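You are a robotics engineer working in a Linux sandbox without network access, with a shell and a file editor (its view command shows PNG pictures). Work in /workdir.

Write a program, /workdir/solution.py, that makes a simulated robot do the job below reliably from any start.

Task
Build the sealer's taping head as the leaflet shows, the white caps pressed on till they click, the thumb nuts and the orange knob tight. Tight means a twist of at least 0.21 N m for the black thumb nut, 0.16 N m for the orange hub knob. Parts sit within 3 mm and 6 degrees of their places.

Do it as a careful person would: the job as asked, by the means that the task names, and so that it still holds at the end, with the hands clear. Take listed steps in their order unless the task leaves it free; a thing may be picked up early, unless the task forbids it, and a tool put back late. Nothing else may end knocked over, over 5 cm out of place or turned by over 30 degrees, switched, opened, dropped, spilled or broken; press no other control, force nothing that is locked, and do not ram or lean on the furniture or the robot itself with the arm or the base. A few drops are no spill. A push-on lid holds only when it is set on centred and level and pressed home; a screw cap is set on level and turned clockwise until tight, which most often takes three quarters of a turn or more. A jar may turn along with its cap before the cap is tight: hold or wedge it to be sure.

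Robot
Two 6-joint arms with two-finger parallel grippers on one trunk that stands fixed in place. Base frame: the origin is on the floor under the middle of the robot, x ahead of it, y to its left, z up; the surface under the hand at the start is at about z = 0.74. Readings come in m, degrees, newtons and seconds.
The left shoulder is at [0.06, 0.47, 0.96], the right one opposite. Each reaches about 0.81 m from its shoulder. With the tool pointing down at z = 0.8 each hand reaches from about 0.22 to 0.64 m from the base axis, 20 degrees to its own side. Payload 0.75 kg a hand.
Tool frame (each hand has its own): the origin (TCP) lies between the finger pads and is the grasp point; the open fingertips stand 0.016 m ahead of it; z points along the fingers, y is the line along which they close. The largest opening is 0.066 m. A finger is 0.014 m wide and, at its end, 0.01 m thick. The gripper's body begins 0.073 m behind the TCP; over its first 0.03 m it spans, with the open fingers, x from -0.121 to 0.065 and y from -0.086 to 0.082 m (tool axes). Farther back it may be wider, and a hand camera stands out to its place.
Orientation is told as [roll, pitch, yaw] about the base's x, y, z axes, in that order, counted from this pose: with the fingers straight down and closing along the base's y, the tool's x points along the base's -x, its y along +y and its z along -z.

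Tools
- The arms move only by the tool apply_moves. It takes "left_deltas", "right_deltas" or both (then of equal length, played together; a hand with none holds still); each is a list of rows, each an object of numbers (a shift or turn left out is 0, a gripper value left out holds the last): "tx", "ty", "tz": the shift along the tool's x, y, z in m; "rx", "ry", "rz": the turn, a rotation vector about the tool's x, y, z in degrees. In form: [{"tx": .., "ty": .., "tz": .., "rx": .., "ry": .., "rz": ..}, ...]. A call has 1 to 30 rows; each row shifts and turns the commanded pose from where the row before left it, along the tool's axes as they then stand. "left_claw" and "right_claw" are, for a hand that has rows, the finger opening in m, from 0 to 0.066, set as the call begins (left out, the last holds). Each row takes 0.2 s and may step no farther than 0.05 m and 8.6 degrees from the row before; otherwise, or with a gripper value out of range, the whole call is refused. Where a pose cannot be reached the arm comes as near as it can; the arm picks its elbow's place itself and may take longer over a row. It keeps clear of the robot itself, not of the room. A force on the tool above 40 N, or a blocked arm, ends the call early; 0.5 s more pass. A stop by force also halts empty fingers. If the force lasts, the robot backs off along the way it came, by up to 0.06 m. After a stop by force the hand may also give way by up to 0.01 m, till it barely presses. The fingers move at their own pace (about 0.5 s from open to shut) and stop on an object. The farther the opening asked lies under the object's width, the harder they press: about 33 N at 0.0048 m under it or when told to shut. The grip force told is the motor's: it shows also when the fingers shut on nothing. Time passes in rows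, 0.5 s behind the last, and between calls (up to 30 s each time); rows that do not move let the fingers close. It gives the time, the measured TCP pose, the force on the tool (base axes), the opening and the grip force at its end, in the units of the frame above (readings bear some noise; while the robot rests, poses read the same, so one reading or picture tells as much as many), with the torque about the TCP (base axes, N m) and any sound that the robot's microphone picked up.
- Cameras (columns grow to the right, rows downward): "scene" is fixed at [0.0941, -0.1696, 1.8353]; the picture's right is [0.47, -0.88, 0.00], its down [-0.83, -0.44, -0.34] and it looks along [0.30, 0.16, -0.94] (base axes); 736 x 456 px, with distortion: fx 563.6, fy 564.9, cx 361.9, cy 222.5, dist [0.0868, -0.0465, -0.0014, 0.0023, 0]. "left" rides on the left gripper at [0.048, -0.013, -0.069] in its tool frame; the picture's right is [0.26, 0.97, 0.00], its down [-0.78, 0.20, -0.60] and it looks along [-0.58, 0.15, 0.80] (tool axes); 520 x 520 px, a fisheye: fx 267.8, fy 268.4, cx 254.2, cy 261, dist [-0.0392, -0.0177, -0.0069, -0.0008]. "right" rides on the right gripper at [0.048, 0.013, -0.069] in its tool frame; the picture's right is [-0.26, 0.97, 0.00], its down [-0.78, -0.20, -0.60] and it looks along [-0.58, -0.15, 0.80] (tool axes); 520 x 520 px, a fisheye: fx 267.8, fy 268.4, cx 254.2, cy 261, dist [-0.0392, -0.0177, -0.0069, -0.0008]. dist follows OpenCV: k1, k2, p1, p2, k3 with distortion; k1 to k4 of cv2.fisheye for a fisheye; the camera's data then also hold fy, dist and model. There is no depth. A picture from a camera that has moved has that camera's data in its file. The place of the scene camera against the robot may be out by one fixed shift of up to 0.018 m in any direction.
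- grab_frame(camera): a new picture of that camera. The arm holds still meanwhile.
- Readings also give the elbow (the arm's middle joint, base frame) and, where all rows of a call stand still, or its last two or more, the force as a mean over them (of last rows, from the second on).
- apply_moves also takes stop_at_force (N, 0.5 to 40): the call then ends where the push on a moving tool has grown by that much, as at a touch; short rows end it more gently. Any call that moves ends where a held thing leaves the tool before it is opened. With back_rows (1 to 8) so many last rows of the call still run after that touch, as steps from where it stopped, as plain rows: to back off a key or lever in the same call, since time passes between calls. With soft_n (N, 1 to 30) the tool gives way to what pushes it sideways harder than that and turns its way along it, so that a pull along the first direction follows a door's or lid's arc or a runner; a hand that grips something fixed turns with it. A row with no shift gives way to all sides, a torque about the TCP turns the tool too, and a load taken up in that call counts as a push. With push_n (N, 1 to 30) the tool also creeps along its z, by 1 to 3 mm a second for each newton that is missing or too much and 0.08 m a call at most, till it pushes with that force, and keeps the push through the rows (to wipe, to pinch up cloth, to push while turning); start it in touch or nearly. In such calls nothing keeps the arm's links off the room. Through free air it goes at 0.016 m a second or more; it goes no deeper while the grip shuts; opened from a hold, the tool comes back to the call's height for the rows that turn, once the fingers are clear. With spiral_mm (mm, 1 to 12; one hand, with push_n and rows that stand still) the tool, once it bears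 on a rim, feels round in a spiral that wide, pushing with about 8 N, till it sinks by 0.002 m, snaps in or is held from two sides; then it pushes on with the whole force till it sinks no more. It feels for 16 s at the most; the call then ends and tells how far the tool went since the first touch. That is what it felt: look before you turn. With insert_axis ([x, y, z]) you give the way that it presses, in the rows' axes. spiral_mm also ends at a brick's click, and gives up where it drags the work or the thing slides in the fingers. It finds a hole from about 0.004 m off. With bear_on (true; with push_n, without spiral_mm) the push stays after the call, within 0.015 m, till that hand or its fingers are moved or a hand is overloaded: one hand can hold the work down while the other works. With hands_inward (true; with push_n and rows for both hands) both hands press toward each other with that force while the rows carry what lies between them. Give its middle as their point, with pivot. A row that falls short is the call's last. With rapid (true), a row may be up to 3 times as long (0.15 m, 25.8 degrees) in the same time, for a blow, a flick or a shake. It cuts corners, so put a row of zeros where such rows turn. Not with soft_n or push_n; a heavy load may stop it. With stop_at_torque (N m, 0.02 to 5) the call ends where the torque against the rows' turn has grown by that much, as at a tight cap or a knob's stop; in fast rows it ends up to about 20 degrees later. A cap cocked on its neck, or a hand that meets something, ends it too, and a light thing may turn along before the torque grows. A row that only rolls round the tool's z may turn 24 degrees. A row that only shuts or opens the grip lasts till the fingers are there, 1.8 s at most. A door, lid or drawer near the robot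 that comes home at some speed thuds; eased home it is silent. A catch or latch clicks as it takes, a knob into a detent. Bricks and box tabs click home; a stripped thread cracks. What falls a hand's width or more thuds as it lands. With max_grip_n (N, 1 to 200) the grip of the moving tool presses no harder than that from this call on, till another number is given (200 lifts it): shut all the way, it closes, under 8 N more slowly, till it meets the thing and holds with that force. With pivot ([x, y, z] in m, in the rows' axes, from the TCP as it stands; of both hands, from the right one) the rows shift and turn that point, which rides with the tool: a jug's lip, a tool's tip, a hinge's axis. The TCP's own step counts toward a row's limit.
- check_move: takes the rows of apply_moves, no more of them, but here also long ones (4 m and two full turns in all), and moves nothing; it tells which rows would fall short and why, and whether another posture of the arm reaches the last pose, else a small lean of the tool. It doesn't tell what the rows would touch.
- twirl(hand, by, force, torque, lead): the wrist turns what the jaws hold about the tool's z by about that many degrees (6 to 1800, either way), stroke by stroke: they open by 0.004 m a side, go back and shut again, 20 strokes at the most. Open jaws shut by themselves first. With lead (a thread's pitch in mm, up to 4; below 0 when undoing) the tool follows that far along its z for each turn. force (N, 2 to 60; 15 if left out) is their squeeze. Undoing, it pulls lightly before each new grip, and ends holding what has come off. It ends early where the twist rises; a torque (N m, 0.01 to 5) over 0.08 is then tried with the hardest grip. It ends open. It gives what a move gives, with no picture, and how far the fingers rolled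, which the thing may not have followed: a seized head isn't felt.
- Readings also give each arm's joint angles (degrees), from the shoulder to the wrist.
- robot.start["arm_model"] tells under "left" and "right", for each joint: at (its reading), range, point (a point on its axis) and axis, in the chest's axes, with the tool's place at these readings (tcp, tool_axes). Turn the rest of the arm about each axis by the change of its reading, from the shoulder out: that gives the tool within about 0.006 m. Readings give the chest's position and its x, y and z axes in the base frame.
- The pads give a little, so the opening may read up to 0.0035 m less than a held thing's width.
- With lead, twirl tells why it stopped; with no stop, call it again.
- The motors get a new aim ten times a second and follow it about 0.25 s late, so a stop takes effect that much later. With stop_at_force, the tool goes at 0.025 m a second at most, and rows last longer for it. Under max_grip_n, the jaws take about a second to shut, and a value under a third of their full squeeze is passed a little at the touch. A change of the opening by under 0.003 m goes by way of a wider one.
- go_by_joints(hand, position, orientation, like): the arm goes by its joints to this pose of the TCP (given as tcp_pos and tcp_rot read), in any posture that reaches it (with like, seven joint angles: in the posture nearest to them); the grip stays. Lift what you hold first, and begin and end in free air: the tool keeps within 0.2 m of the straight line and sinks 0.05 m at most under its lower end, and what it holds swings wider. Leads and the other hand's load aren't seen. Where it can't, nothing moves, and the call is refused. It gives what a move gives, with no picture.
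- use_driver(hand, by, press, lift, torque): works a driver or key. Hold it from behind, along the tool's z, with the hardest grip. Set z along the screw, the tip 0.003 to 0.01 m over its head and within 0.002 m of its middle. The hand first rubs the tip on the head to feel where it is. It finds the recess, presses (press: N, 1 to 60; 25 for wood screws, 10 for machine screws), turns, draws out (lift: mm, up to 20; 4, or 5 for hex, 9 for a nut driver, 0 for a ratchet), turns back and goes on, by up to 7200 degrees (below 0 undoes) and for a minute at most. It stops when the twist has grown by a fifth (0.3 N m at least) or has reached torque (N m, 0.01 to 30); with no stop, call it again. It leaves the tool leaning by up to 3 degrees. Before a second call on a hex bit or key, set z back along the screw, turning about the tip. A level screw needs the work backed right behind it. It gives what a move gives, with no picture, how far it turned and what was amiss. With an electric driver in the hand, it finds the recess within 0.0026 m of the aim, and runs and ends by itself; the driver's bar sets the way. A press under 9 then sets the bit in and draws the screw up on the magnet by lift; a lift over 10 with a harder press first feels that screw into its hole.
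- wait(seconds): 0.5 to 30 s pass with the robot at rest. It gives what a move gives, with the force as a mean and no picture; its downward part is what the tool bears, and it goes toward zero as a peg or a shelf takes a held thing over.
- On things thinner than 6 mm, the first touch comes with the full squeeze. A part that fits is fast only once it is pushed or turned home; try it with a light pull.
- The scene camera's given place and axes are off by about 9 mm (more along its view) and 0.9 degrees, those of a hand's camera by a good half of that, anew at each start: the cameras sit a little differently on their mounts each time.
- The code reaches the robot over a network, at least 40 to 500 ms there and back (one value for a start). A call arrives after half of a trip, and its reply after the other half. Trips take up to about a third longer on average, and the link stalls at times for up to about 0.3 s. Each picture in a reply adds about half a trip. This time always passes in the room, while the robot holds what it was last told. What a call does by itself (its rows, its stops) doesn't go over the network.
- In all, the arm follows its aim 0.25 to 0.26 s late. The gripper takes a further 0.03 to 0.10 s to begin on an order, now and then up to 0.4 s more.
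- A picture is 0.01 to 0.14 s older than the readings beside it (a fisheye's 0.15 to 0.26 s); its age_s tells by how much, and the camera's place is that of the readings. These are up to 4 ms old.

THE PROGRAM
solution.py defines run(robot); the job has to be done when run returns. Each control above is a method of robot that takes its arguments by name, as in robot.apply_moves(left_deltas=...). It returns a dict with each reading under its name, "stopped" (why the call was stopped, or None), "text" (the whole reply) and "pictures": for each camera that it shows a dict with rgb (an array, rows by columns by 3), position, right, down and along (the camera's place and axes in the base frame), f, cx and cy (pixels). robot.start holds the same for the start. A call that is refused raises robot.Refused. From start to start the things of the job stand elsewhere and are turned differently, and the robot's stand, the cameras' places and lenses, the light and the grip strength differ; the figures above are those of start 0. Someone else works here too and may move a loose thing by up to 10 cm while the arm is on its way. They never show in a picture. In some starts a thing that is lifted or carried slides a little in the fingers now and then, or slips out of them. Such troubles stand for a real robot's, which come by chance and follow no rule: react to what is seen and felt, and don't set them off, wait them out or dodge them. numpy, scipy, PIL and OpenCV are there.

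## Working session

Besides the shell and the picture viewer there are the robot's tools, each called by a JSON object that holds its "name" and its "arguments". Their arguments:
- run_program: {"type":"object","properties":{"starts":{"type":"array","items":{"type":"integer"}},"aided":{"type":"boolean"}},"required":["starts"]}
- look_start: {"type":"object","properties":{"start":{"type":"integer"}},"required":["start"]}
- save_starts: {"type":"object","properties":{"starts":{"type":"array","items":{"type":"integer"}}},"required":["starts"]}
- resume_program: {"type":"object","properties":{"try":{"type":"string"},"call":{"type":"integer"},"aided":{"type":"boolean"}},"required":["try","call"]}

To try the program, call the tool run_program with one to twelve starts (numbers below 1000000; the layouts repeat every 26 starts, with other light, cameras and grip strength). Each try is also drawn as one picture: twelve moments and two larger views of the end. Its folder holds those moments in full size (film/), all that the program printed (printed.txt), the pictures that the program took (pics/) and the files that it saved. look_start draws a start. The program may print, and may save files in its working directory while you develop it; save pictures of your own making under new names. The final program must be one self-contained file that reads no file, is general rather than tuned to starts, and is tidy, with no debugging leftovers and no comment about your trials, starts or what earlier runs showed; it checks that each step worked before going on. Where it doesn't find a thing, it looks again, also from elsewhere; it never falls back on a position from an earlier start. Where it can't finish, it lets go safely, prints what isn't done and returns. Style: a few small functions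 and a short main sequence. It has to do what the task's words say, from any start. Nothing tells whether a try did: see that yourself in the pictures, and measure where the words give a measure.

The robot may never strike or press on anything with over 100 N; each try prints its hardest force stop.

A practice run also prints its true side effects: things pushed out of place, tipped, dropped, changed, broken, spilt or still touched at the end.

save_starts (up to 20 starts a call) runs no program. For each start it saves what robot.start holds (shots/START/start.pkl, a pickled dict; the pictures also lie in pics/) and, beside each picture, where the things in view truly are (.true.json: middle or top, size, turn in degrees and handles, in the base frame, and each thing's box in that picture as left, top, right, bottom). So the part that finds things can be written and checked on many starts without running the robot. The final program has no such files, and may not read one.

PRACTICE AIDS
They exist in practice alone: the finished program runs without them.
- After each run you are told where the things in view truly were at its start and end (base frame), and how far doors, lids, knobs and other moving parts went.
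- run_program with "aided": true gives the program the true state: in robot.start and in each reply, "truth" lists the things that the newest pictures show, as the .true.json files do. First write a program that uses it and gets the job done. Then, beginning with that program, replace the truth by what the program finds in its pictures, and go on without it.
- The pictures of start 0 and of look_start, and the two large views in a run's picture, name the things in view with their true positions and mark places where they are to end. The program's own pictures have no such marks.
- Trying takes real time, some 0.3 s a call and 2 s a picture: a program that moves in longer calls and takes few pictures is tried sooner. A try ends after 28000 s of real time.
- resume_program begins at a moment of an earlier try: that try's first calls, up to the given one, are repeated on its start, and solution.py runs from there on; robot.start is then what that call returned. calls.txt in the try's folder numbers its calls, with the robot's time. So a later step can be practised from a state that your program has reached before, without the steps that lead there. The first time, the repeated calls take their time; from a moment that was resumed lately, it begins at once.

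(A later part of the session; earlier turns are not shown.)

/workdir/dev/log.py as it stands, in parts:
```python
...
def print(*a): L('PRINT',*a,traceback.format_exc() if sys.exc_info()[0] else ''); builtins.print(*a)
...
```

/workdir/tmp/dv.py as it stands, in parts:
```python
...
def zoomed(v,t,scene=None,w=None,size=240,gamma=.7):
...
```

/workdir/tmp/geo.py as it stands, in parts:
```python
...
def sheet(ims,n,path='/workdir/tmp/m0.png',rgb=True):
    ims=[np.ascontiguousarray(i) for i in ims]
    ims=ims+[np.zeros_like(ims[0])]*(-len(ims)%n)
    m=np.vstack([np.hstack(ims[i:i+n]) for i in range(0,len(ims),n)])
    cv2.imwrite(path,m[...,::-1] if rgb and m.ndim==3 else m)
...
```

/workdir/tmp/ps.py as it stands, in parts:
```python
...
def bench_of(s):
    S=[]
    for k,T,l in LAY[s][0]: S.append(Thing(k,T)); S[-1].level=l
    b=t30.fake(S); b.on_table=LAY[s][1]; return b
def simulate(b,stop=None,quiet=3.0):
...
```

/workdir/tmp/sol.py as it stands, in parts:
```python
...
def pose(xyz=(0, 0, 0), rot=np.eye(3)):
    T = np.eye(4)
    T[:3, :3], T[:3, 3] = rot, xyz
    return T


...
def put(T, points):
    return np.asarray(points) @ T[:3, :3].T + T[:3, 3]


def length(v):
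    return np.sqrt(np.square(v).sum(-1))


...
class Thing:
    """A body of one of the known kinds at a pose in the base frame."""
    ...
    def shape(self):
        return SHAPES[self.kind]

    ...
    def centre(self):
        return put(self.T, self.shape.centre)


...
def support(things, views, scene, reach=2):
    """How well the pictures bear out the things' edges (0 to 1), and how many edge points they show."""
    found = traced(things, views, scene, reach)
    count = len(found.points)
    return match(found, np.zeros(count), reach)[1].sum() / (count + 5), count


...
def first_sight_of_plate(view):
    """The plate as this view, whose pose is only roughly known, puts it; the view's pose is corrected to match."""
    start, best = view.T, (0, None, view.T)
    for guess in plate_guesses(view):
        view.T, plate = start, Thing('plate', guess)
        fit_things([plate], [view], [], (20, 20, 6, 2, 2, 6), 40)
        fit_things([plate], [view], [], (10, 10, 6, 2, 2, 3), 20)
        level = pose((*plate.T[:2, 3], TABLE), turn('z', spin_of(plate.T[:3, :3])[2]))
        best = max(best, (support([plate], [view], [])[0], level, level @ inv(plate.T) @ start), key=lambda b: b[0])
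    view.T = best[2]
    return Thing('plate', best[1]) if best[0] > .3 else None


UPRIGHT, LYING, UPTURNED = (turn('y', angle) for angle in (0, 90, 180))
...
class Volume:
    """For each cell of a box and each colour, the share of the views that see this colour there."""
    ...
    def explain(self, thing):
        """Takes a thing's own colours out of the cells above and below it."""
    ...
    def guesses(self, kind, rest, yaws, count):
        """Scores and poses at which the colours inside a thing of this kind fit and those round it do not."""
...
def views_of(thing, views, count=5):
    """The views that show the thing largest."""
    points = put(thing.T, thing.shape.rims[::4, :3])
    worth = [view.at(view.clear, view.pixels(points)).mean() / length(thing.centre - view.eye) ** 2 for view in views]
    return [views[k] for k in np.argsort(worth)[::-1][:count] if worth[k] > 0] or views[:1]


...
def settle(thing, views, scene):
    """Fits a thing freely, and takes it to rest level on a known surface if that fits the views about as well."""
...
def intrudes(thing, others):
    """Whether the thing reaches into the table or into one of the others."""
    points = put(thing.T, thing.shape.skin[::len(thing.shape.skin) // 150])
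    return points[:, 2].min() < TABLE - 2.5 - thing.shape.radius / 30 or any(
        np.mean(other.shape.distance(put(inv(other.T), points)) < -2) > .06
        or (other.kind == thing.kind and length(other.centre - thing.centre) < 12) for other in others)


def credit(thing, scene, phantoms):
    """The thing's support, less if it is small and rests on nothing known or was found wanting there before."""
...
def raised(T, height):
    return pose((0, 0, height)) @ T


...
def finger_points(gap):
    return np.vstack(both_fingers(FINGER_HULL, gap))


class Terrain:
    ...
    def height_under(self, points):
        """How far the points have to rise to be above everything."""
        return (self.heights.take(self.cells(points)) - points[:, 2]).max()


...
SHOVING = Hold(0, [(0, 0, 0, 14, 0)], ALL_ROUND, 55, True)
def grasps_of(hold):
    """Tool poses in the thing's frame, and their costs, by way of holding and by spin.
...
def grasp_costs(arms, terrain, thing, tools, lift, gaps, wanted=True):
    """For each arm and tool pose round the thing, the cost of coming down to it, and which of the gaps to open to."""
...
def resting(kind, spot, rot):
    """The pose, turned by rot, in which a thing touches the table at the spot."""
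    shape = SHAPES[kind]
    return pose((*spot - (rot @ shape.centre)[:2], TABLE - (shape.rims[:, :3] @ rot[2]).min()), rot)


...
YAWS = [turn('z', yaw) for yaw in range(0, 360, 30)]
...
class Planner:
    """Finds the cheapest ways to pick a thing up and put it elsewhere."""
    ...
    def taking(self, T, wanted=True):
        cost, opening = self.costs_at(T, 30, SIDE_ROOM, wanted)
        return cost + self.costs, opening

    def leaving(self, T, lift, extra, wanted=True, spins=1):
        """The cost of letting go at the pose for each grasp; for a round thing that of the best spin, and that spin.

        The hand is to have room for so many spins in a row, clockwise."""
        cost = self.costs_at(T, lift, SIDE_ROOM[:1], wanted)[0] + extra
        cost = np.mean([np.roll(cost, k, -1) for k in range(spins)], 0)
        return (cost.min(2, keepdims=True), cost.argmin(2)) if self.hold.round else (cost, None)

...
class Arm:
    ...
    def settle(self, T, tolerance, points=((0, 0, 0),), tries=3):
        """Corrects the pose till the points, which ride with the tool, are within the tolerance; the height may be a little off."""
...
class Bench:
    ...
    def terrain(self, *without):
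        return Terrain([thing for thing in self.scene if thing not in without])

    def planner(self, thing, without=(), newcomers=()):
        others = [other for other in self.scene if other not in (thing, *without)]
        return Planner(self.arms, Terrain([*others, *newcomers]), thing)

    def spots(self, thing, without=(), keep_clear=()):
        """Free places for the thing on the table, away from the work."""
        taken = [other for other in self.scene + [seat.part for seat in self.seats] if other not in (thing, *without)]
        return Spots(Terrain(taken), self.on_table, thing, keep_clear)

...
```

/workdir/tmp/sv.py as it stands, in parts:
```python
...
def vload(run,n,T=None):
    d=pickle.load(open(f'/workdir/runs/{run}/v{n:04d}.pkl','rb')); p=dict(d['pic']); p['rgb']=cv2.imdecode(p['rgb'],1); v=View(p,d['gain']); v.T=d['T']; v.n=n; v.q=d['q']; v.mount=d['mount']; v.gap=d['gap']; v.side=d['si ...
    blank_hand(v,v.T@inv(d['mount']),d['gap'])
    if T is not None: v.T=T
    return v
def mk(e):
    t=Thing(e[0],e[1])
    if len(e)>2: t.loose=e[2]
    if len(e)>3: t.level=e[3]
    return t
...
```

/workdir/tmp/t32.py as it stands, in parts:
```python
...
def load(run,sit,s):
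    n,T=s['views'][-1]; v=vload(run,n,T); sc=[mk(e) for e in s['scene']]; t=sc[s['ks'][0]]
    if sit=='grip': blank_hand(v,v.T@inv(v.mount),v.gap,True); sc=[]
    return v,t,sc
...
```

```bash
cd /workdir/tmp; cat > t64.py <<'E'
from t63 import *
for s,k,kind in ((15,16,'nut'),(0,6,'cap')):
    b=bench_of(s); seat=simulate(b,stop=k)
    t=[t for t in b.scene if t.kind==kind and t.loose][0]
    self=b.planner(t,without=[o for o in b.scene if o.loose]); T=t.T
    print(s,t.centre,'in plate',put(inv(b.plate.T),t.centre),'axis',T[:3,2])
    skin=put(T,t.shape.skin); tools=pose(t.centre)@grasps_of(SHOVING)[0]
    tools[...,2,3]=skin[:,2].min()+4-(tools[...,2,:3]@finger_points(0).T).min(-1)
    for way in (y[:,0] for y in YAWS):
        shifts=[pose(d*way) for d in np.linspace(0,45,5)]
        hu=[self.terrain.height_under(put(sh,skin)).round(1) for sh in shifts]
        if max(hu[1:])>max(hu[0],2): continue
        eff=[Planner(self.arms,self.terrain,Thing(kind,sh@T)).effort for sh in shifts]
        print(way,hu,np.round(eff,1))
        for gap in (12,18,24):
            starts=pose((((skin-t.centre)@way).min()-gap)*way)@tools
            c=np.array([grasp_costs(self.arms,self.terrain,Thing(kind,sh@T),sh@starts,30,[0])[0] for sh in shifts])
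            print('    gap',gap,np.cumsum(c,0).min((1,2,3)).round(1))
b=bench_of(10); seat=simulate(b,stop=18); t=[t for t in b.scene if t.kind=='roll'][0]; pl=b.planner(t); sp=b.spots(t)
onward=np.min([pl.leaving(raised(seat.T,d),seat.entry+25-d,d/12)[0] for d in (0,12,24)],0); print(onward.min((1,2)))
print(np.array(sp(UPRIGHT)))
for x in range(340,760,24):
  for y in range(-200,260,24):
    T=resting('roll',np.array((x,y)),UPRIGHT)
    if pl.terrain.height_under(put(T,t.shape.skin))>.5: continue
    c=pl.taking(T)[0]
    if np.isfinite(c.min((1,2))).all(): print(x,y,c.min((1,2)),(c+onward).min().round(1),(pl.leaving(T,20,0)[0]+pl.sources[0][1]).min().round(1))
E
python3 t64.py
```

```text
15 [ 602.25 -196.26  752.51] in plate [122.51   4.15  12.51] axis [-0.46  0.61  0.65]
[1. 0. 0.] [np.float64(4.1), np.float64(4.1), np.float64(4.1), np.float64(-0.6), np.float64(-0.6)] [inf inf inf inf inf]
    gap 12 [inf inf inf inf inf]
    gap 18 [inf inf inf inf inf]
    gap 24 [inf inf inf inf inf]
[0.87 0.5  0.  ] [np.float64(4.1), np.float64(-0.6), np.float64(-0.6), np.float64(-0.6), np.float64(-0.6)] [inf inf  4. inf inf]
    gap 12 [inf inf inf inf inf]
    gap 18 [inf inf inf inf inf]
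    gap 24 [inf inf inf inf inf]
[0.5  0.87 0.  ] [np.float64(4.1), np.float64(-0.6), np.float64(-0.6), np.float64(-0.6), np.float64(-0.6)] [inf 4.1 3.1 4.4 inf]
    gap 12 [inf inf inf inf inf]
    gap 18 [inf inf inf inf inf]
    gap 24 [inf inf inf inf inf]
[0. 1. 0.] [np.float64(4.1), np.float64(-0.6), np.float64(-0.6), np.float64(-0.6), np.float64(-0.6)] [inf inf inf inf 4.6]
    gap 12 [inf inf inf inf inf]
    gap 18 [inf inf inf inf inf]
    gap 24 [inf inf inf inf inf]
[-0.5   0.87  0.  ] [np.float64(4.1), np.float64(-0.6), np.float64(-0.6), np.float64(-0.6), np.float64(-0.6)] [inf inf inf inf inf]
    gap 12 [inf inf inf inf inf]
    gap 18 [inf inf inf inf inf]
    gap 24 [inf inf inf inf inf]
[-0.87  0.5   0.  ] [np.float64(4.1), np.float64(-0.6), np.float64(-0.6), np.float64(-0.6), np.float64(-0.6)] [inf inf inf inf inf]
    gap 12 [inf inf inf inf inf]
    gap 18 [inf inf inf inf inf]
    gap 24 [inf inf inf inf inf]
[-1.  0.  0.] [np.float64(4.1), np.float64(4.1), np.float64(4.1), np.float64(4.1), np.float64(4.1)] [inf inf inf inf inf]
    gap 12 [inf inf inf inf inf]
    gap 18 [inf inf inf inf inf]
    gap 24 [inf inf inf inf inf]
0 [601.93  25.61 746.06] in plate [174.04 -23.84   6.06] axis [-0. -0.  1.]
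[1. 0. 0.] [np.float64(-0.0), np.float64(-0.0), np.float64(-0.0), np.float64(-0.0), np.float64(-0.0)] [inf inf 4.9 inf inf]
    gap 12 [inf inf inf inf inf]
    gap 18 [inf inf inf inf inf]
    gap 24 [inf inf inf inf inf]
[0.87 0.5  0.  ] [np.float64(-0.0), np.float64(-0.0), np.float64(-0.0), np.float64(-0.0), np.float64(-0.0)] [inf inf 4.  4.2 4.7]
    gap 12 [inf inf inf inf inf]
    gap 18 [inf inf inf inf inf]
    gap 24 [inf inf inf inf inf]
[0.5  0.87 0.  ] [np.float64(-0.0), np.float64(-0.0), np.float64(-0.0), np.float64(-0.0), np.float64(-0.0)] [inf inf 3.3 2.6 2.4]
    gap 12 [inf inf inf inf inf]
    gap 18 [inf inf inf inf inf]
    gap 24 [inf inf inf inf inf]
[0. 1. 0.] [np.float64(-0.0), np.float64(-0.0), np.float64(-0.0), np.float64(-0.0), np.float64(-0.0)] [inf inf inf 3.2 2. ]
    gap 12 [ 3. inf inf inf inf]
    gap 18 [1.8 inf inf inf inf]
    gap 24 [1.5 4.6 inf inf inf]
[-0.5   0.87  0.  ] [np.float64(-0.0), np.float64(-0.0), np.float64(-0.0), np.float64(-0.0), np.float64(-0.0)] [inf inf inf inf 2.3]
    gap 12 [3.1 inf inf inf inf]
    gap 18 [2.8 inf inf inf inf]
    gap 24 [2.3 5.4 inf inf inf]
[-0. -1.  0.] [np.float64(-0.0), np.float64(-0.0), np.float64(-0.0), np.float64(-0.0), np.float64(-0.0)] [inf inf inf inf 3.5]
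    gap 12 [1.1 2.6 7.1 inf inf]
    gap 18 [1.1 2.2 5.2 inf inf]
    gap 24 [0.8 2.  3.6 8.3 inf]
[ 0.5  -0.87  0.  ] [np.float64(-0.0), np.float64(-0.0), np.float64(-0.0), np.float64(-0.0), np.float64(-0.0)] [inf inf inf 5.7 4.6]
    gap 12 [inf inf inf inf inf]
    gap 18 [inf inf inf inf inf]
    gap 24 [1.7 inf inf inf inf]
[ 0.87 -0.5   0.  ] [np.float64(-0.0), np.float64(-0.0), np.float64(-0.0), np.float64(-0.0), np.float64(-0.0)] [inf inf 6.1 inf inf]
    gap 12 [inf inf inf inf inf]
    gap 18 [inf inf inf inf inf]
    gap 24 [inf inf inf inf inf]
[ inf 2.28]
[[ 644.  136.]
 [ 660.  200.]
 [ 400.  252.]
 [ 692.   92.]
 [ 716. -140.]
 [ 600.   92.]
 [ 612.  124.]
 [ 636.  100.]
 [ 620.  160.]
 [ 600. -152.]
 [ 676.  124.]
 [ 524.  568.]
 [ 432.  568.]
 [ 500. -564.]
 [ 560. -536.]]
340 -152 [0.71 0.  ] 3.6 1.2
340 -128 [0.42 0.  ] 3.6 0.8
340 136 [0.   0.47] 3.8 0.3
340 160 [0.   0.81] 4.0 0.3
340 184 [0.  1.8] 4.3 0.3
340 208 [0.   2.74] 6.3 0.3
364 -152 [1.13 0.  ] 3.6 1.6
364 136 [0.   0.93] 4.0 0.3
364 160 [0.   1.06] 4.1 0.3
364 184 [0.  2.2] 4.9 0.3
```

```bash
cd /workdir; grep -n stock runs/018_start25/log.txt | cut -c1-1500; python3 -c "
import json,glob
for f in glob.glob('shots/25/pics/*true.json')+glob.glob('shots/25/*true.json'):
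    d=json.load(open(f)); 
    for t in (d if isinstance(d,list) else d.get('things',d)): 
        if 'tube' in str(t) or 'spacer' in str(t): print(f[-20:],t)
"; ls runs/018_start25/film
```

```text
45:  63  152.7 stock 26s 24 board(529 -426 754 t0L s0.39) leaflet(843 -100 874 t60 s0.46) cover(539 347 773 t0L s0.58) roll(630 -14 764 t0L s0.51) hub(651 -205 773 t0L s0.41) black arm(446 134 773 t0L s0.49) blue arm(605 145 772 t0L s0.49) link(488 241 761 t0L s0.48) rack(518 305 748 t0L s0.55) red roller(755 -386 765 t0L s0.78) black roller(471 -626 764 t0L s0.76) brass roller(398 -490 776 t0L s0.52) knob(374 -246 750 t0L s0.48) white roller(398 -312 767 t0L s0.71) white roller(561 -454 777 t0L s0.71) nut(386 -364 758 t0L s0.65) nut(658 -290 748 t0L s0.63) nut(365 -137 748 t0L s0.59) cap(659 -551 746 t0L s0.62) cap(533 -579 746 t0L s0.58) tube(543 -398 780 t0L s0.47) tube(402 -593 769 t0L s0.46) tube(776 86 748 t90L s0.26)
/000_scene.true.json {'name': 'spacer tube', 'centre': [0.458, -0.265, 0.782], 'size': [0.016, 0.016, 0.06], 'yaw': 174.0, 'tilt': 0, 'foot_top_z': [0.752, 0.812], 'box': [442, 276, 451, 280]}
/000_scene.true.json {'name': 'spacer tube', 'centre': [0.404, -0.591, 0.77], 'size': [0.016, 0.016, 0.06], 'yaw': -35.0, 'tilt': 0, 'foot_top_z': [0.74, 0.8], 'box': [604, 342, 626, 353]}
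/000_scene.true.json {'name': 'spacer tube', 'centre': [0.545, -0.396, 0.78], 'size': [0.016, 0.016, 0.06], 'yaw': 120.0, 'tilt': 0, 'foot_top_z': [0.75, 0.81], 'box': [513, 243, 530, 257]}
/000_right.true.json {'name': 'spacer tube', 'centre': [0.458, -0.265, 0.782], 'size': [0.016, 0.016, 0.06], 'yaw': 174.0, 'tilt': 0, 'foot_top_z': [0.752, 0.812], 'box': [262, 182, 275, 207]}
/000_right.true.json {'name': 'spacer tube', 'centre': [0.404, -0.591, 0.77], 'size': [0.016, 0.016, 0.06], 'yaw': -35.0, 'tilt': 0, 'foot_top_z': [0.74, 0.8], 'box': [74, 211, 97, 235]}
/000_right.true.json {'name': 'spacer tube', 'centre': [0.545, -0.396, 0.78], 'size': [0.016, 0.016, 0.06], 'yaw': 120.0, 'tilt': 0, 'foot_top_z': [0.75, 0.81], 'box': [199, 247, 212, 275]}
s/000_left.true.json {'name': 'spacer tube', 'centre': [0.458, -0.265, 0.782], 'size': [0.016, 0.016, 0.06], 'yaw': 174.0, 'tilt': 0, 'foot_top_z': [0.752, 0.812], 'box': [34, 190, 57, 215]}
s/000_left.true.json {'name': 'spacer tube', 'centre': [0.404, -0.591, 0.77], 'size': [0.016, 0.016, 0.06], 'yaw': -35.0, 'tilt': 0, 'foot_top_z': [0.74, 0.8]}
s/000_left.true.json {'name': 'spacer tube', 'centre': [0.545, -0.396, 0.78], 'size': [0.016, 0.016, 0.06], 'yaw': 120.0, 'tilt': 0, 'foot_top_z': [0.75, 0.81], 'box': [12, 220, 25, 234]}
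00_0s.png
01_16s.png
02_22s.png
03_43s.png
04_60s.png
05_77s.png
06_87s.png
07_97s.png
08_119s.png
09_136s.png
10_144s.png
11_153s.png
```

View /workdir/runs/018_start25/film.png

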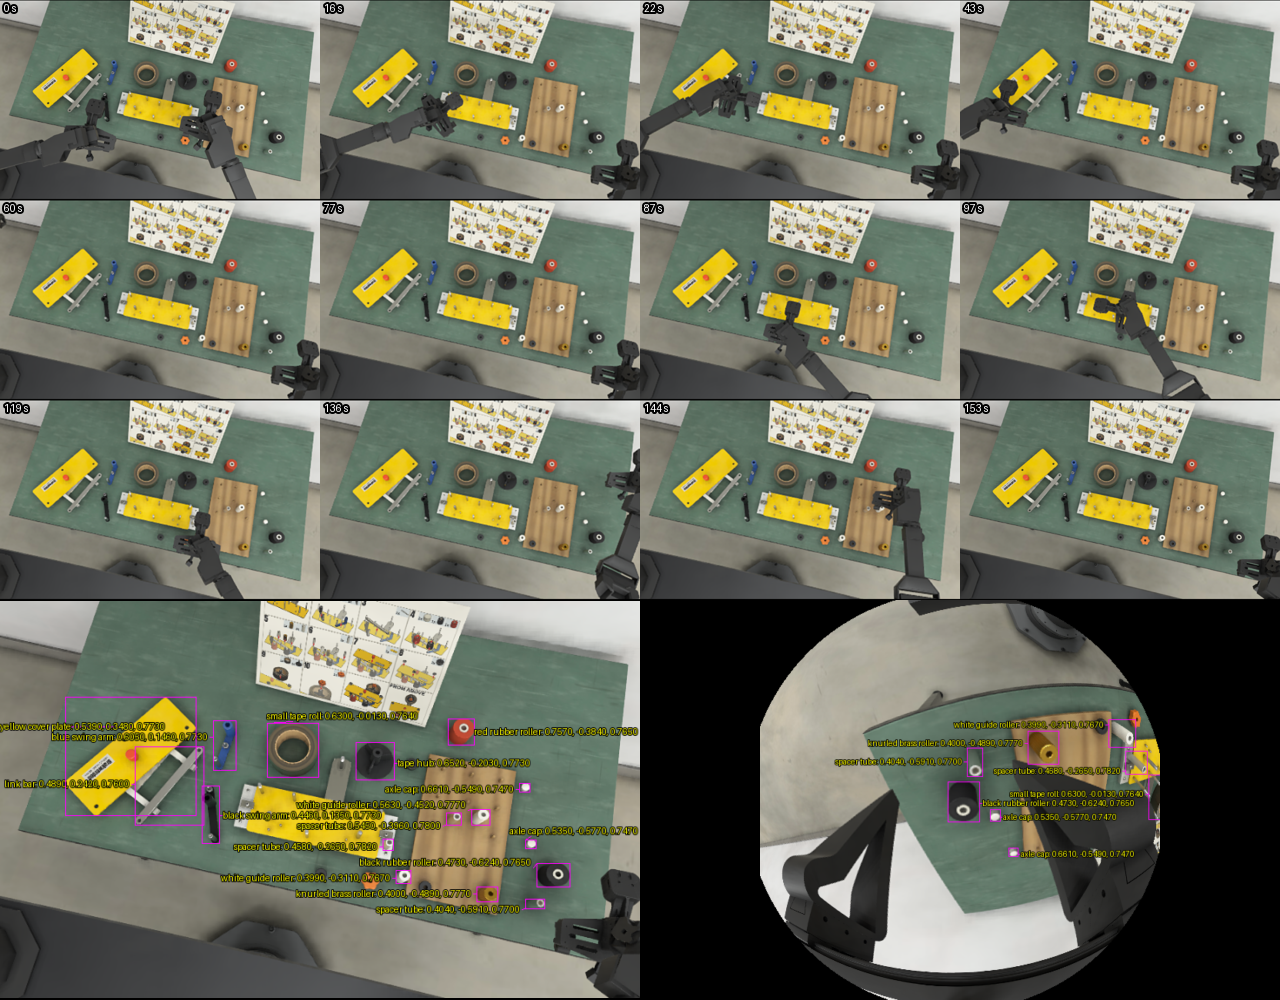

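```bash
cd /workdir; cat src/f_find.py
```

```text
# ---------------------------------------------------------------- finding things

def plate_guesses(view):
    """Poses at which a yellow slab of the plate's size might lie on the table."""
    points = grid(np.arange(100, 750, 8), np.arange(-450, 450, 8), [TABLE + 16])[:, :, 0]
    pixels = view.pixels(points)
    yellow = (COLOURS['yellow'][view.at(view.code, pixels)] - .35) * view.at(view.clear, pixels)
    for yaw in (0, -12, 12, -24, 24):
        local = grid(np.arange(-160, 161, 8), np.arange(-160, 161, 8)) @ turn('z', yaw)[:2, :2]
        score = cv2.filter2D(yellow.astype(np.float32), -1, (abs(local) < (55, 150)).all(-1).astype(np.float32))
        score[(abs(points[..., :2] - (430, 0)) > (160, 220)).any(-1)] = 0
        yield pose(points.reshape(-1, 3)[score.argmax()] - (0, 0, 16), turn('z', yaw))


def first_sight_of_plate(view):
    """The plate as this view, whose pose is only roughly known, puts it; the view's pose is corrected to match."""
    start, best = view.T, (0, None, view.T)
    for guess in plate_guesses(view):
        view.T, plate = start, Thing('plate', guess)
        fit_things([plate], [view], [], (20, 20, 6, 2, 2, 6), 40)
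        fit_things([plate], [view], [], (10, 10, 6, 2, 2, 3), 20)
        level = pose((*plate.T[:2, 3], TABLE), turn('z', spin_of(plate.T[:3, :3])[2]))
        best = max(best, (support([plate], [view], [])[0], level, level @ inv(plate.T) @ start), key=lambda b: b[0])
    view.T = best[2]
    return Thing('plate', best[1]) if best[0] > .3 else None


UPRIGHT, LYING, UPTURNED = (turn('y', angle) for angle in (0, 90, 180))
CYLINDER = [(UPRIGHT, [0]), (LYING, range(0, 180, 12))]
ONE_SIDED = [(UPRIGHT, [0]), (UPTURNED, [0]), (LYING, range(0, 360, 20))]
ANY_YAW = [(UPRIGHT, range(0, 360, 4))]
SWING = ANY_YAW + [(turn('x', side), range(0, 360, 6)) for side in (90, -90)]
# For each kind: how many there are, and the ways it can rest with the yaws at which each looks different.
STOCK = {
    'board': (1, ANY_YAW), 'leaflet': (1, [(turn('y', -62), range(-30, 31, 2))]), 'cover': (1, ANY_YAW),
    'roll': (1, [(UPRIGHT, [0])]), 'hub': (1, [(UPRIGHT, range(0, 120, 10))]),
    'black arm': (1, SWING), 'blue arm': (1, SWING),
    'link': (1, [(UPRIGHT, range(0, 180, 2))]), 'rack': (1, []),
    'red roller': (1, CYLINDER), 'black roller': (1, CYLINDER), 'brass roller': (1, CYLINDER),
    'knob': (1, [(UPRIGHT, range(0, 60, 10)), (UPTURNED, range(0, 60, 10)), (LYING, range(0, 360, 20))]),
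    'white roller': (2, CYLINDER), 'nut': (3, ONE_SIDED), 'cap': (2, ONE_SIDED), 'tube': (3, CYLINDER)}
FURNITURE, SCREWS, FASTENERS = ('plate', 'board', 'leaflet', 'rack'), ('nut', 'knob'), ('nut', 'knob', 'cap')
LEVELS = TABLE + np.array((0, 10, 16, 80))


class Volume:
    """For each cell of a box and each colour, the share of the views that see this colour there."""
    CELL, LOW, HIGH = 3, np.array((190, -790, TABLE + 2)), np.array((860, 790, TABLE + 102))
    CHANNELS = ['green', 'brass', 'red', 'orange', 'blue', 'wood', 'brown', 'black', 'white', 'grey']
    ALIKE = {'yellow': ['brass'], 'steel': ['grey', 'white'], 'grey': ['grey', 'white'], 'white': ['white', 'grey'],
             'bush': ['white', 'grey'], 'core': ['wood'], 'ruddy': ['red', 'orange'], 'hole': []}

    def __init__(self, views, on_table=None):
        self.cells = grid(*(np.arange(a, b, self.CELL) for a, b in zip(self.LOW, self.HIGH)))
        self.shares = np.zeros(self.cells.shape[:3] + (len(self.CHANNELS),), np.uint8)
        self.unseen = np.zeros(self.cells.shape[:3], np.uint8)
        table = np.stack([COLOURS[c] * 255 for c in self.CHANNELS], 1).astype(np.uint8)
        for k in range(0, len(self.cells), 16):
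            cells = self.cells[k:k + 16]
            total, weights = np.zeros(self.shares[k:k + 16].shape, np.float32), np.zeros(cells.shape[:3], np.float32)
            for view in views:
                near = (length(cells[:, :, 0] - view.eye) < 480) & (view.at(view.clear, view.pixels(cells[:, :, 0])) > 0)
                pixels = view.pixels(cells[near])
                weight = view.at(view.clear, pixels) * np.float32(300 / length(cells[near] - view.eye)) ** 2
                weights[near] += weight
                total[near] += table[view.at(view.code, pixels)] * weight[..., None]
            self.shares[k:k + 16] = total / (weights[..., None] + .2)
            self.unseen[k:k + 16] = 255 * .2 / (weights + .2)
        if on_table is None:
            green = cv2.erode(np.uint8(self.shares[:, :, 0, 0] > 150), np.ones((5, 5)))
            on_table = cv2.dilate(cv2.fillConvexPoly(0 * green, cv2.convexHull(cv2.findNonZero(green)), 1), np.ones((3, 3)))
        self.on_table, self.open = on_table, self.shares * cv2.dilate(on_table, np.ones((9, 9)))[..., None, None]

    def holds(self, thing):
        """Whether the thing is over the table."""
        cell = np.clip((thing.centre - self.LOW)[:2] / self.CELL, 0, np.array(self.on_table.shape) - 1).astype(int)
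        return thing.kind == 'leaflet' or self.on_table[tuple(cell)]

    def channels(self, colour):
        return [self.CHANNELS.index(c) for c in self.ALIKE.get(colour, [colour])]

    def explain(self, thing):
        """Takes a thing's own colours out of the cells above and below it."""
        if thing.kind == 'leaflet':
            local = put(inv(thing.T), self.cells[:, :, 0])
            self.open[(abs(local[..., 1]) < 225) & (local[..., 2] < 15)] = 0
        for solid, frame in zip(thing.shape.solids, thing.shape.frames):
            ring = outline(solid._replace(r=solid.r + 3), 2)[0]
            points = put(thing.T @ frame, [(*p, z) for p in ring for z in (solid.z0, solid.z1)])
            hull = cv2.convexHull(np.rint((points - self.LOW)[:, 1::-1] / self.CELL).astype(np.int32))
            under = cv2.fillConvexPoly(0 * self.on_table, hull, 1) > 0
            haze = points[:, 2].max() + (20 if 'grey' in self.ALIKE.get(solid.colour, '') else 200)
            for channel in self.channels(solid.colour):
                self.open[under, :int((haze - self.LOW[2]) / self.CELL), channel] = 0

    def guesses(self, kind, rest, yaws, count):
        """Scores and poses at which the colours inside a thing of this kind fit and those round it do not."""
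        shape, found = SHAPES[kind], []
        channel = self.channels(shape.solids[0].colour)[0]
        fresh, seen = np.pad(self.open[..., channel], 1), np.pad(self.shares[..., channel] + self.unseen, 1, 'edge')

        def share(volume, cells, offsets):
            index = np.clip(cells[:, None] + np.rint(offsets / self.CELL).astype(int) + 1, 1, np.array(volume.shape) - 1)
            return volume[index[..., 0], index[..., 1], index[..., 2]].mean(1) / 255

        lowest = (shape.rims[:, :3] @ rest[2]).min()
        inside, outside = shape.probes(rest)
        first = inside[inside[:, 2].argmax()]
        anchors = np.argwhere(self.open[..., channel] > 110)
        feet = self.LOW[2] + self.CELL * anchors[:, 2] - first[2] + lowest
        anchors = anchors[abs(feet[:, None] - LEVELS[:1 if kind in FURNITURE else 4 if kind in SCREWS else 3]).min(1) <= 1.5]
        for yaw in yaws:
            rot, cells = turn('z', yaw), anchors
            for probes, keep in ((8, 300 + 6000 // len(yaws)), (80, 20 + 1000 // len(yaws))):
                score = share(fresh, cells, (inside[:probes] - first) @ rot.T)
                score -= .8 * share(seen, cells, (outside[:probes] - first) @ rot.T)
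                best = np.argsort(-score)[:keep]
                cells, score = cells[best], score[best]
            found += zip(score, poses(self.LOW + self.CELL * cells - rot @ first, rot @ rest))
        found = sorted((f for f in found if f[0] > .15), key=lambda f: -f[0])
        places = np.array([T for _, T in found]).reshape(-1, 4, 4)
        centres, axes = places[:, :3] @ (*shape.centre, 1), places[:, :3, 0 if shape.radius > 55 else 2]
        left, chosen = np.arange(len(found)), []
        while len(left) and len(chosen) < count:
            chosen.append(left[0])
            left = left[(length(centres[left] - centres[left[0]]) > 12) | (axes[left] @ axes[left[0]] < .7)]
        return [found[k] for k in chosen]


def views_of(thing, views, count=5):
    """The views that show the thing largest."""
    points = put(thing.T, thing.shape.rims[::4, :3])
    worth = [view.at(view.clear, view.pixels(points)).mean() / length(thing.centre - view.eye) ** 2 for view in views]
    return [views[k] for k in np.argsort(worth)[::-1][:count] if worth[k] > 0] or views[:1]


def levelled(T):
    """The nearest turn at which the pose's z axis is upright or level."""
    twist = np.cross(T[:3, 2], unit(T[:3, 2] * ((0, 0, 1) if abs(T[2, 2]) > .7 else (1, 1, 0))))
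    return spin(np.degrees(np.arcsin(length(twist))) * unit(twist)) @ T[:3, :3]


def settle(thing, views, scene):
    """Fits a thing freely, and takes it to rest level on a known surface if that fits the views about as well."""
    lean = min(10, 500 / thing.shape.radius)
    fit_things([thing], views, scene, (5, 5, 5, lean, lean, 8), 10 if thing.shape.radius < 70 else 20)
    free, thing.support, thing.level = thing.T, support([thing], views, scene)[0], False
    T = pose(thing.centre, levelled(free)) @ pose(-thing.shape.centre)
    drop = LEVELS - put(T, thing.shape.rims[:, :3])[:, 2].min()
    if abs(drop).min() < 4 and free[:3, 2] @ T[:3, 2] > .96 and thing.support > .15:
        thing.T = pose((0, 0, drop[abs(drop).argmin()])) @ T
        fit_things([thing], views, scene, (2, 2, .5, .1, .1, 3), 3)
        flat = support([thing], views, scene)[0]
        thing.level = flat > .88 * thing.support
        thing.T, thing.support = (thing.T, flat) if thing.level else (free, thing.support)


def intrudes(thing, others):
    """Whether the thing reaches into the table or into one of the others."""
    points = put(thing.T, thing.shape.skin[::len(thing.shape.skin) // 150])
    return points[:, 2].min() < TABLE - 2.5 - thing.shape.radius / 30 or any(
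        np.mean(other.shape.distance(put(inv(other.T), points)) < -2) > .06
        or (other.kind == thing.kind and length(other.centre - thing.centre) < 12) for other in others)


def credit(thing, scene, phantoms):
    """The thing's support, less if it is small and rests on nothing known or was found wanting there before."""
    points = put(thing.T, thing.shape.skin[::len(thing.shape.skin) // 150]) - (0, 0, 3)
    floats = thing.shape.radius < 45 and points[:, 2].min() > TABLE + 1 and all(
        other.shape.distance(put(inv(other.T), points)).min() > 1 for other in scene)
    doubts = sum(other.kind == thing.kind and length(other.centre - thing.centre) < 10 for other in phantoms)
    return thing.support * .7 ** (floats + doubts)


def rack_guesses(views, scene):
    """The rack is mostly hidden by the cover, but the link lies across its rails."""
    places = [pose((*put(link.T, (x, y, 0))[:2], TABLE), turn('z', spin_of(link.T[:3, :3])[2] + yaw))
              for link in scene if link.kind == 'link'
              for x in (-10, 0, 10) for y in range(-80, 81, 20) for yaw in (-6, 0, 6)]
    racks = [Thing('rack', T) for T in places]
    return sorted(racks, key=lambda rack: -support([rack], views_of(rack, views, 3), scene, 6)[0])[:6]


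def find(kind, count, volume, views, scene, phantoms):
    """The things of this kind, up to count of them, that the views bear out."""
    queue, tried, found = list(enumerate(rack_guesses(views, scene))) if kind == 'rack' else [], [], []
    for rest in STOCK[kind][1]:
        things = [(score, Thing(kind, T)) for score, T in volume.guesses(kind, *rest, 60 if kind == 'tube' else 6 * count)]
        by_edges = sorted(things, key=lambda entry: -support([entry[1]], views_of(entry[1], views, 3), [], 4)[0])
        things = dict.fromkeys(thing for pair in zip(things, by_edges) for _, thing in pair)
        queue += zip(range(8 * count), things)
    for rank, thing in sorted(queue, key=lambda entry: entry[0]):
        if rank > 2 * count and sum(thing.support > (.3 if kind in ('board', 'leaflet') else .42) for thing in found) == count:
            break
        seen_in = views_of(thing, views, 5 if thing.shape.radius < 100 else 8)
        settle(thing, seen_in, scene)
        fits = [thing]
        for shift in (-7, 7) if .2 < thing.support < .42 and abs(thing.T[2, 2]) < .3 and kind != 'leaflet' else ():
            fits.append(Thing(kind, thing.T @ pose((0, 0, shift))))
            settle(fits[-1], seen_in, scene)
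        for fit in fits:
            fit.support = credit(fit, scene, phantoms)
        tried, found = [t for t in tried + fits if t.support > .23], []
        for thing in sorted(tried, key=lambda t: -t.support):
            if len(found) < count and volume.holds(thing) and not intrudes(thing, scene + found):
                found.append(thing)
    return found


def take_stock(views, scene, on_table=None, phantoms=()):
    """Adds to the scene all that it lacks and the views show; gives the map of the table top."""
    volume = Volume(views, on_table)
    for thing in scene:
        volume.explain(thing)
    for kind, (count, _) in STOCK.items():
        count -= sum(thing.kind == kind for thing in scene)
        for thing in find(kind, count, volume, views, scene, phantoms) if count else ():
            scene.append(thing)
            volume.explain(thing)
    return volume.on_table
```

```bash
cd /workdir; cat src/a_base.py; cat tmp/t50.py | head -20; ls tmp/*.py | tr '\n' ' '
```

```text
"""Builds the sealer's taping head. Lengths are in mm and angles in degrees throughout."""
from collections import namedtuple
from contextlib import suppress
from itertools import islice

import cv2
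import numpy as np
from numpy.linalg import inv
from scipy.optimize import least_squares
from scipy.spatial.transform import Rotation

cv2.setNumThreads(1)


class Mishap(Exception):
    """A step went wrong and has to be done over."""


class Unfinished(Exception):
    """The job cannot be carried on."""


# ---------------------------------------------------------------- poses

def pose(xyz=(0, 0, 0), rot=np.eye(3)):
    T = np.eye(4)
    T[:3, :3], T[:3, 3] = rot, xyz
    return T


def turn(axes, degrees):
    return Rotation.from_euler(axes, degrees, degrees=True).as_matrix()


def spin(vector):
    return Rotation.from_rotvec(vector, degrees=True).as_matrix()


def spin_of(rot):
    return Rotation.from_matrix(rot).as_rotvec(degrees=True)


def put(T, points):
    return np.asarray(points) @ T[:3, :3].T + T[:3, 3]


def length(v):
    return np.sqrt(np.square(v).sum(-1))


def unit(v):
    return v / np.maximum(length(v), 1e-9)[..., None]


def ramp(x, zero, one):
    return np.clip((x - zero) / (one - zero), 0, 1)


def grid(*ranges):
    return np.stack(np.meshgrid(*ranges, indexing='ij'), -1).astype(np.float32)


# ---------------------------------------------------------------- shapes

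# An upright prism: the rectangle of half sizes hx, hy around (x, y), grown by the radius r.
Solid = namedtuple('Solid', 'colour r z0 z1 x y hx hy yaw', defaults=(0, 0, 0, 0, 0))
FLUSH = ('hole', 'bush', 'core')
CORNERS = np.array([(1, 1), (-1, 1), (-1, -1), (1, -1), (1, 1)])


def outline(solid, step):
    """Points round a prism's cross-section and their outward normals, in the prism's own axes."""
    corners, points, normals = CORNERS * (solid.hx, solid.hy), [], []
    for k in range(4):
        n = int(round(np.pi / 2 * solid.r / step))
        angle = (k + (np.arange(n) + .5) / max(n, 1)) * np.pi / 2
        normals.append(np.c_[np.cos(angle), np.sin(angle)])
        points.append(corners[k] + solid.r * normals[-1])
        n = int(length(corners[k + 1] - corners[k]) / step)
        along = (np.arange(n)[:, None] + .5) / max(n, 1)
        normals.append(np.tile(np.roll([(0, 1), (-1, 0), (0, -1), (1, 0)], -k, 0)[0], (n, 1)))
        points.append(corners[k] * (1 - along) + corners[k + 1] * along + solid.r * normals[-1])
    return np.vstack(points), np.vstack(normals)


def surface(solid, step=2):
    """Points all over a prism, in its own axes."""
    ring = outline(solid, min(step, solid.r))[0]
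    face = grid(*(np.arange(-half, half, step) for half in (solid.hx + solid.r, solid.hy + solid.r))).reshape(-1, 2)
    face = face[length(np.maximum(abs(face) - (solid.hx, solid.hy), 0)) < solid.r]
    levels = np.linspace(solid.z0, solid.z1, int((solid.z1 - solid.z0) / step) + 2)
    return np.vstack([np.c_[points, np.full(len(points), z)]
                      for points, heights in ((ring, levels), (face, levels[[0, -1]])) for z in heights])


class Shape:
    """A rigid body made of prisms, with sample points on its rims and along its rounded sides."""

    def __init__(self, *solids):
        self.solids = solids
        self.frames = np.array([pose((s.x, s.y, 0), turn('z', s.yaw)) for s in solids])
        self.sizes = np.array([(s.r, s.z0, s.z1, s.hx, s.hy) for s in solids], float)
        self.flush = np.array([s.colour in FLUSH for s in solids])
        self.colours = np.array([s.colour for s in solids])
        rims, sides = [], []
        for k, (s, frame) in enumerate(zip(solids, self.frames)):
            points, normals = outline(s, np.clip((s.r + max(s.hx, s.hy)) / 8, 1.2, 4))
            ones, rot = np.ones(len(points)), frame[:3, :3]
            for z, up in ((s.z1, 1), (s.z0, -1)):
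                rims.append(np.c_[put(frame, np.c_[points, z * ones]), normals @ rot.T[:2], up * ones, k * ones])
            for sx, sy in {tuple(c * np.sign((s.hx, s.hy))) for c in CORNERS} if not self.flush[k] else ():
                sides += [(*put(frame, (sx * s.hx, sy * s.hy, z)), *sx * rot[:2, 0], *sy * rot[:2, 1], way, k)
                          for z in np.arange(s.z0 + 1.5, s.z1 - 1, 2) for way in (-1, 1)]
        self.rims, self.sides = np.vstack(rims), np.array(sides).reshape(-1, 9)
        low, high = self.rims[:, :3].min(0), self.rims[:, :3].max(0)
        self.centre, self.radius = (low + high) / 2, length(high - low) / 2
        self.skin = np.vstack([put(frame, surface(s)) for s, frame in zip(solids, self.frames) if s.colour not in FLUSH])
        for s in solids:
            if s.colour == 'hole' and s.r > 10:
                self.skin = self.skin[length(self.skin[:, :2]) > s.r]

    def distance(self, points):
        """How far the points are from the body, below zero inside it."""
        least = np.inf
        for (r, z0, z1, hx, hy), frame in zip(self.sizes[~self.flush], self.frames[~self.flush]):
            local = put(inv(frame), points)
            across = abs(local[..., :2]) - (hx, hy)
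            across = length(np.maximum(across, 0)) + np.minimum(across.max(-1), 0) - r
            along = np.maximum(z0 - local[..., 2], local[..., 2] - z1)
            outside = np.hypot(np.maximum(across, 0), np.maximum(along, 0))
            least = np.minimum(least, outside + np.minimum(np.maximum(across, along), 0))
        return least

    def probes(self, rot):
        """For the body turned by rot: low points just inside its parts of the main colour, and points beside it."""
        points, side, up, owner = np.split(self.rims, (3, 6, 7), 1)
        owner = owner[:, 0].astype(int)
        main, depth = self.colours[owner] == self.colours[0], np.diff(self.sizes[owner, 1:3]) * up * (0, 0, 1)
        inside, outside = (np.vstack([(points + step * side - d)[main] for d in (unit(depth), depth / 3)]) for step in (-2, 5))
        outside = np.vstack([outside, (points - 3 * side + 6 * unit(depth))[main]])
        beside = abs(np.vstack([side[main], side[main], unit(depth)[main]]) @ rot[2]) < .75
        inside, outside = inside @ rot.T, outside[beside & (self.distance(outside) > 3)] @ rot.T
        if self.colours[0] == 'steel':
            inside = inside[inside[:, 2] > inside[:, 2].max() - 4]
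        top = (points @ rot[2]).min() + 66
        return [np.random.default_rng(0).permutation(a[a[:, 2] < top])[:80] for a in (inside, outside)]

    def edges(self, eye):
        """The edge points that face the eye: place, outward normal, prism, and whether it is an outline."""
        points, side, up, owner = np.split(self.rims, (3, 6, 7), 1)
        owner, sight = owner[:, 0].astype(int), eye - points
        face, flank = sight[:, 2] * up[:, 0] > 0, ((sight * side).sum(1) > 0) & ~self.flush[owner]
        normals = unit(np.cross(sight, np.cross((0, 0, 1), side)))
        normals *= np.sign((normals * np.where(face[:, None], side, up * (0, 0, 1))).sum(1))[:, None]
        rims = [a[face | flank] for a in (points, normals, owner, face != flank)]
        centres, first, second, way, owner = np.split(self.sides, (3, 5, 7, 8), 1)
        owner, sight = owner[:, 0].astype(int), eye[:2] - centres[:, :2]
        radius = self.sizes[owner, 0]
        angle = np.arctan2(sight[:, 1], sight[:, 0]) + way[:, 0] * np.arccos(np.minimum(radius / length(sight), 1))
        normals = np.c_[np.cos(angle), np.sin(angle), 0 * angle]
        keep = (radius < length(sight)) & ((normals[:, :2] * first).sum(1) >= 0) & ((normals[:, :2] * second).sum(1) >= 0)
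        sides = [a[keep] for a in (centres + radius[:, None] * normals, normals, owner, keep)]
        return [np.concatenate(pair) for pair in zip(rims, sides)]

    def hides(self, eye, points, owner=-1):
        """Which of the points lie behind or inside the body, seen from the eye."""
        r, z0, z1, hx, hy = self.sizes.T[..., None]
        start = np.einsum('kji,kj->ki', self.frames[:, :3, :3], eye - self.frames[:, :3, 3])[:, None]
        way = (points - eye) @ self.frames[:, :3, :3]
        slab = (np.array([z0 + .3, z1 - .3]) - start[..., 2]) / (way[..., 2] + 1e-9)
        enter, leave = np.maximum(slab.min(0), 0), np.minimum(slab.max(0), 1)
        half, start, way = np.stack([hx, hy], -1), start[..., :2], way[..., :2]
        scaled = way / (half + r[..., None]) ** 2
        nearest = np.clip(-(start * scaled).sum(-1) / ((way * scaled).sum(-1) + 1e-9), enter, leave)
        inside = length(np.maximum(abs(start + nearest[..., None] * way) - half, 0)) < r - .3
        other = np.arange(len(r))[:, None] != owner
        return ((enter < leave) & inside & other)[~self.flush].any(0)


class Thing:
    """A body of one of the known kinds at a pose in the base frame."""

    def __init__(self, kind, T):
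        self.kind, self.T, self.loose, self.support, self.level = kind, T, kind not in FURNITURE, 0, False

    @property
    def shape(self):
        return SHAPES[self.kind]

    @property
    def centre(self):
        return put(self.T, self.shape.centre)
from dv import *
import sys
exec(open('/workdir/dev/log.py').read().split('def save_state')[0].split('class Dev')[0])
src=open('/workdir/dev/log.py').read(); exec(src[src.index('def plain'):src.index('def load_state')])
def ld(run,n):
    return unplain(pickle.load(open(f'/workdir/runs/{run}/state{n:04d}.pkl','rb')))[0]
def tilt(T): return np.degrees(np.arccos(np.clip(-T[2,2],-1,1)))*(1 if T[2,0]<=0 else -1)
if __name__=='__main__':
    b=ld('017_start52',369); print(b.plate.T[:3,3])
    cap=b.loose('cap')[0]; seat=b.stages[1][-1]; print(seat.T[:3,3],cap.centre)
    p=b.planner(cap); print('effort',p.effort)
    for T,c,o in p.sources: print([c[a].min() for a in (0,1)])
    for drop in (0,):
        c,s=p.leaving(seat.T,seat.entry+25,0); print('leave',[c[a].min() for a in (0,1)])
        for a in (0,1):
            ok=np.flatnonzero(np.isfinite(c[a,:,0])); print(a,[(int(round(tilt(seat.T@p.grasps[w,s[a,w]]))),round(float(c[a,w,0]),1)) for w in ok][:40])
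    print([ (t.kind,t.centre.round()) for t in b.scene if length(t.centre-seat.part.centre)<120])
    print(b.spots(cap))
tmp/ba.py tmp/ba2.py tmp/core0.py tmp/dv.py tmp/ed1.py tmp/ed10.py tmp/ed11.py tmp/ed12.py tmp/ed2.py tmp/ed3.py tmp/fing.py tmp/fing2.py tmp/fr.py tmp/geo.py tmp/kin.py tmp/lf.py tmp/mock.py tmp/models0.py tmp/p1.py tmp/p2.py tmp/p3.py tmp/p4.py tmp/ps.py tmp/sol.py tmp/solution_017.py tmp/sv.py tmp/sz.py tmp/t1.py tmp/t10.py tmp/t11.py tmp/t12.py tmp/t13.py tmp/t14.py tmp/t15.py tmp/t16.py tmp/t17.py tmp/t18.py tmp/t19.py tmp/t2.py tmp/t20.py tmp/t21.py tmp/t22.py tmp/t3.py tmp/t30.py tmp/t31.py tmp/t31b.py tmp/t32.py tmp/t33.py tmp/t34.py tmp/t4.py tmp/t40.py tmp/t41.py tmp/t42.py tmp/t43.py tmp/t5.py tmp/t50.py tmp/t51.py tmp/t52.py tmp/t53.py tmp/t54.py tmp/t55.py tmp/t56.py tmp/t6.py tmp/t60.py tmp/t61.py tmp/t62.py tmp/t63.py tmp/t64.py tmp/t7.py tmp/t8.py tmp/t9.py tmp/truecam.py tmp/zoom.py tmp/zv.py 
```

```bash
cd /workdir/tmp; cat sv.py zv.py; cat t55.py | head -40
```

```text
from dv import *
def snaps(run):
    f=open(f'/workdir/runs/{run}/snaps.pkl','rb'); o=[]
    while True:
        try: o.append(pickle.load(f))
        except EOFError: return o
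def vload(run,n,T=None):
    d=pickle.load(open(f'/workdir/runs/{run}/v{n:04d}.pkl','rb')); p=dict(d['pic']); p['rgb']=cv2.imdecode(p['rgb'],1); v=View(p,d['gain']); v.T=d['T']; v.n=n; v.q=d['q']; v.mount=d['mount']; v.gap=d['gap']; v.side=d['side']
    blank_hand(v,v.T@inv(d['mount']),d['gap'])
    if T is not None: v.T=T
    return v
def mk(e):
    t=Thing(e[0],e[1])
    if len(e)>2: t.loose=e[2]
    if len(e)>3: t.level=e[3]
    return t
def state(run,n):
    S=[s for s in snaps(run) if s['views'][-1][0]==n]
    if not S: return vload(run,n),[],[]
    s=S[-1]; sc=[mk(e) for e in s['scene']]; return vload(run,n,s['views'][-1][1]),sc,[sc[k] for x in S for k in x["ks"]]
if __name__=='__main__':
    ims=[]; run=sys.argv[1]; k=float(sys.argv[2])
    for a in sys.argv[3:]:
        if 'start' in a: run=a; continue
        v,sc,th=state(run,int(a.rstrip('r'))); im=overlay(v,[] if a[-1]=='r' else th,sc,k,False).copy(); cv2.putText(im,a,(5,20),0,.6,(255,255,0),2); ims.append(im)
    import os; os.system('rm -f /workdir/tmp/m0.png'); sheet(ims,min(len(ims),int(1600/(520*k))))
"""zv.py RUN width n... : crops round the fitted things (n + 'r': raw)"""
from sv import *
ims=[]; run=sys.argv[1]; w=float(sys.argv[2])
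for a in sys.argv[3:]:
    if 'start' in a: run=a; continue
    v,sc,th=state(run,int(a.rstrip('r'))); t=[x for x in th if x.kind not in('plate',)][0]
    im=zoomed(v,t,None if a[-1]=='r' else sc,w,400).copy(); cv2.putText(im,a,(5,20),0,.6,(255,255,0),2); ims.append(im)
import os; os.system('rm -f /workdir/tmp/m0.png'); sheet(ims,min(len(ims),4))
from sv import *
def grip_case(run,n):
    s=[s for s in snaps(run) if s['views'][-1][0]==n and s['tag']=='grip'][0]
    v=vload(run,n,s['views'][-1][1]); t=mk(s['scene'][s['ks'][0]]); return v,t,s['T0']
if __name__=='__main__':
  ims=[]
  for run,n in (('017_start64',636),('017_start69',585),('017_start64',128),('017_start58',1445)):
    v,t,T0=grip_case(run,n); tool=v.T@inv(v.mount); blank_hand(v,tool,v.gap,True); T1=t.T
    for T in (T0,T1):
        t.T=T; print(t.kind,support([t],[v],[])); ims.append(zoomed(v,t,[],260 if t.kind!='roll' else 480,400))
  sheet(ims,4)
```

```bash
cd /workdir/tmp; cat > t65.py <<'E'
from sv import *
run='018_start25'; d=pickle.load(open(f'/workdir/runs/{run}/stock0063.pkl','rb'))
V=[vload(run,n,T) for n,T in d['views']]; S=[mk(e) for e in d['scene']]; ph=S.pop()
t=Thing('tube',pose((457,-266,752))); vs=views_of(t,V); settle(t,vs,S); print(t.centre,t.support,t.level,credit(t,S,[]),intrudes(t,S))
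vol=Volume(V)
for x in S[:-2]: vol.explain(x)
g=vol.guesses('tube',UPRIGHT,[0],200)
for k,(s,T) in enumerate(g):
    if length(T[:2,3]-t.T[:2,3])<15 or k<3: print(k,round(s,2),T[:3,3],support([Thing('tube',T)],views_of(Thing('tube',T),V,3),[],4))
print(len(g),g[-1][0])
i,j=((t.centre[:2]-vol.LOW[:2])/3).round().astype(int); print(vol.open[i-2:i+3,j,20:26,9],vol.shares[i-2:i+3,j,20:26,8],vol.shares[i-2:i+3,j,20:26,9])
sheet([zoomed(v,t,None,150,300) for v in vs]+[zoomed(v,ph,S,150,300) for v in views_of(ph,V)],5)
E
python3 t65.py
```

```text
[ 457.02 -266.15  781.1 ] 0.5101052007524218 True 0.5101052007524218 False
0 0.83 [ 401.38 -591.74  740.4 ] (np.float64(0.4669149498501865), 423)
1 0.82 [ 545.38 -396.74  749.4 ] (np.float64(0.4230065542424545), 423)
2 0.6 [ 566.38 -723.74  740.4 ] (np.float64(0.0779535986301575), 425)
79 0.4896078431372549
[[176 200 225 219 233 203]
 [186 230 250 250 238 207]
 [227 221 250 250 238 223]
 [227 223 249 250 238 217]
 [219 227 243 241 205 186]] [[216 217 238 239 238 135]
 [202 243 236 228 142 178]
 [188 159 125 139 191 222]
 [208 144 178 219 238 217]
 [169 181 247 248 216 186]] [[176 200 225 219 233 203]
 [186 230 250 250 238 207]
 [227 221 250 250 238 223]
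 [227 223 249 250 238 217]
 [219 227 243 241 205 186]]
```

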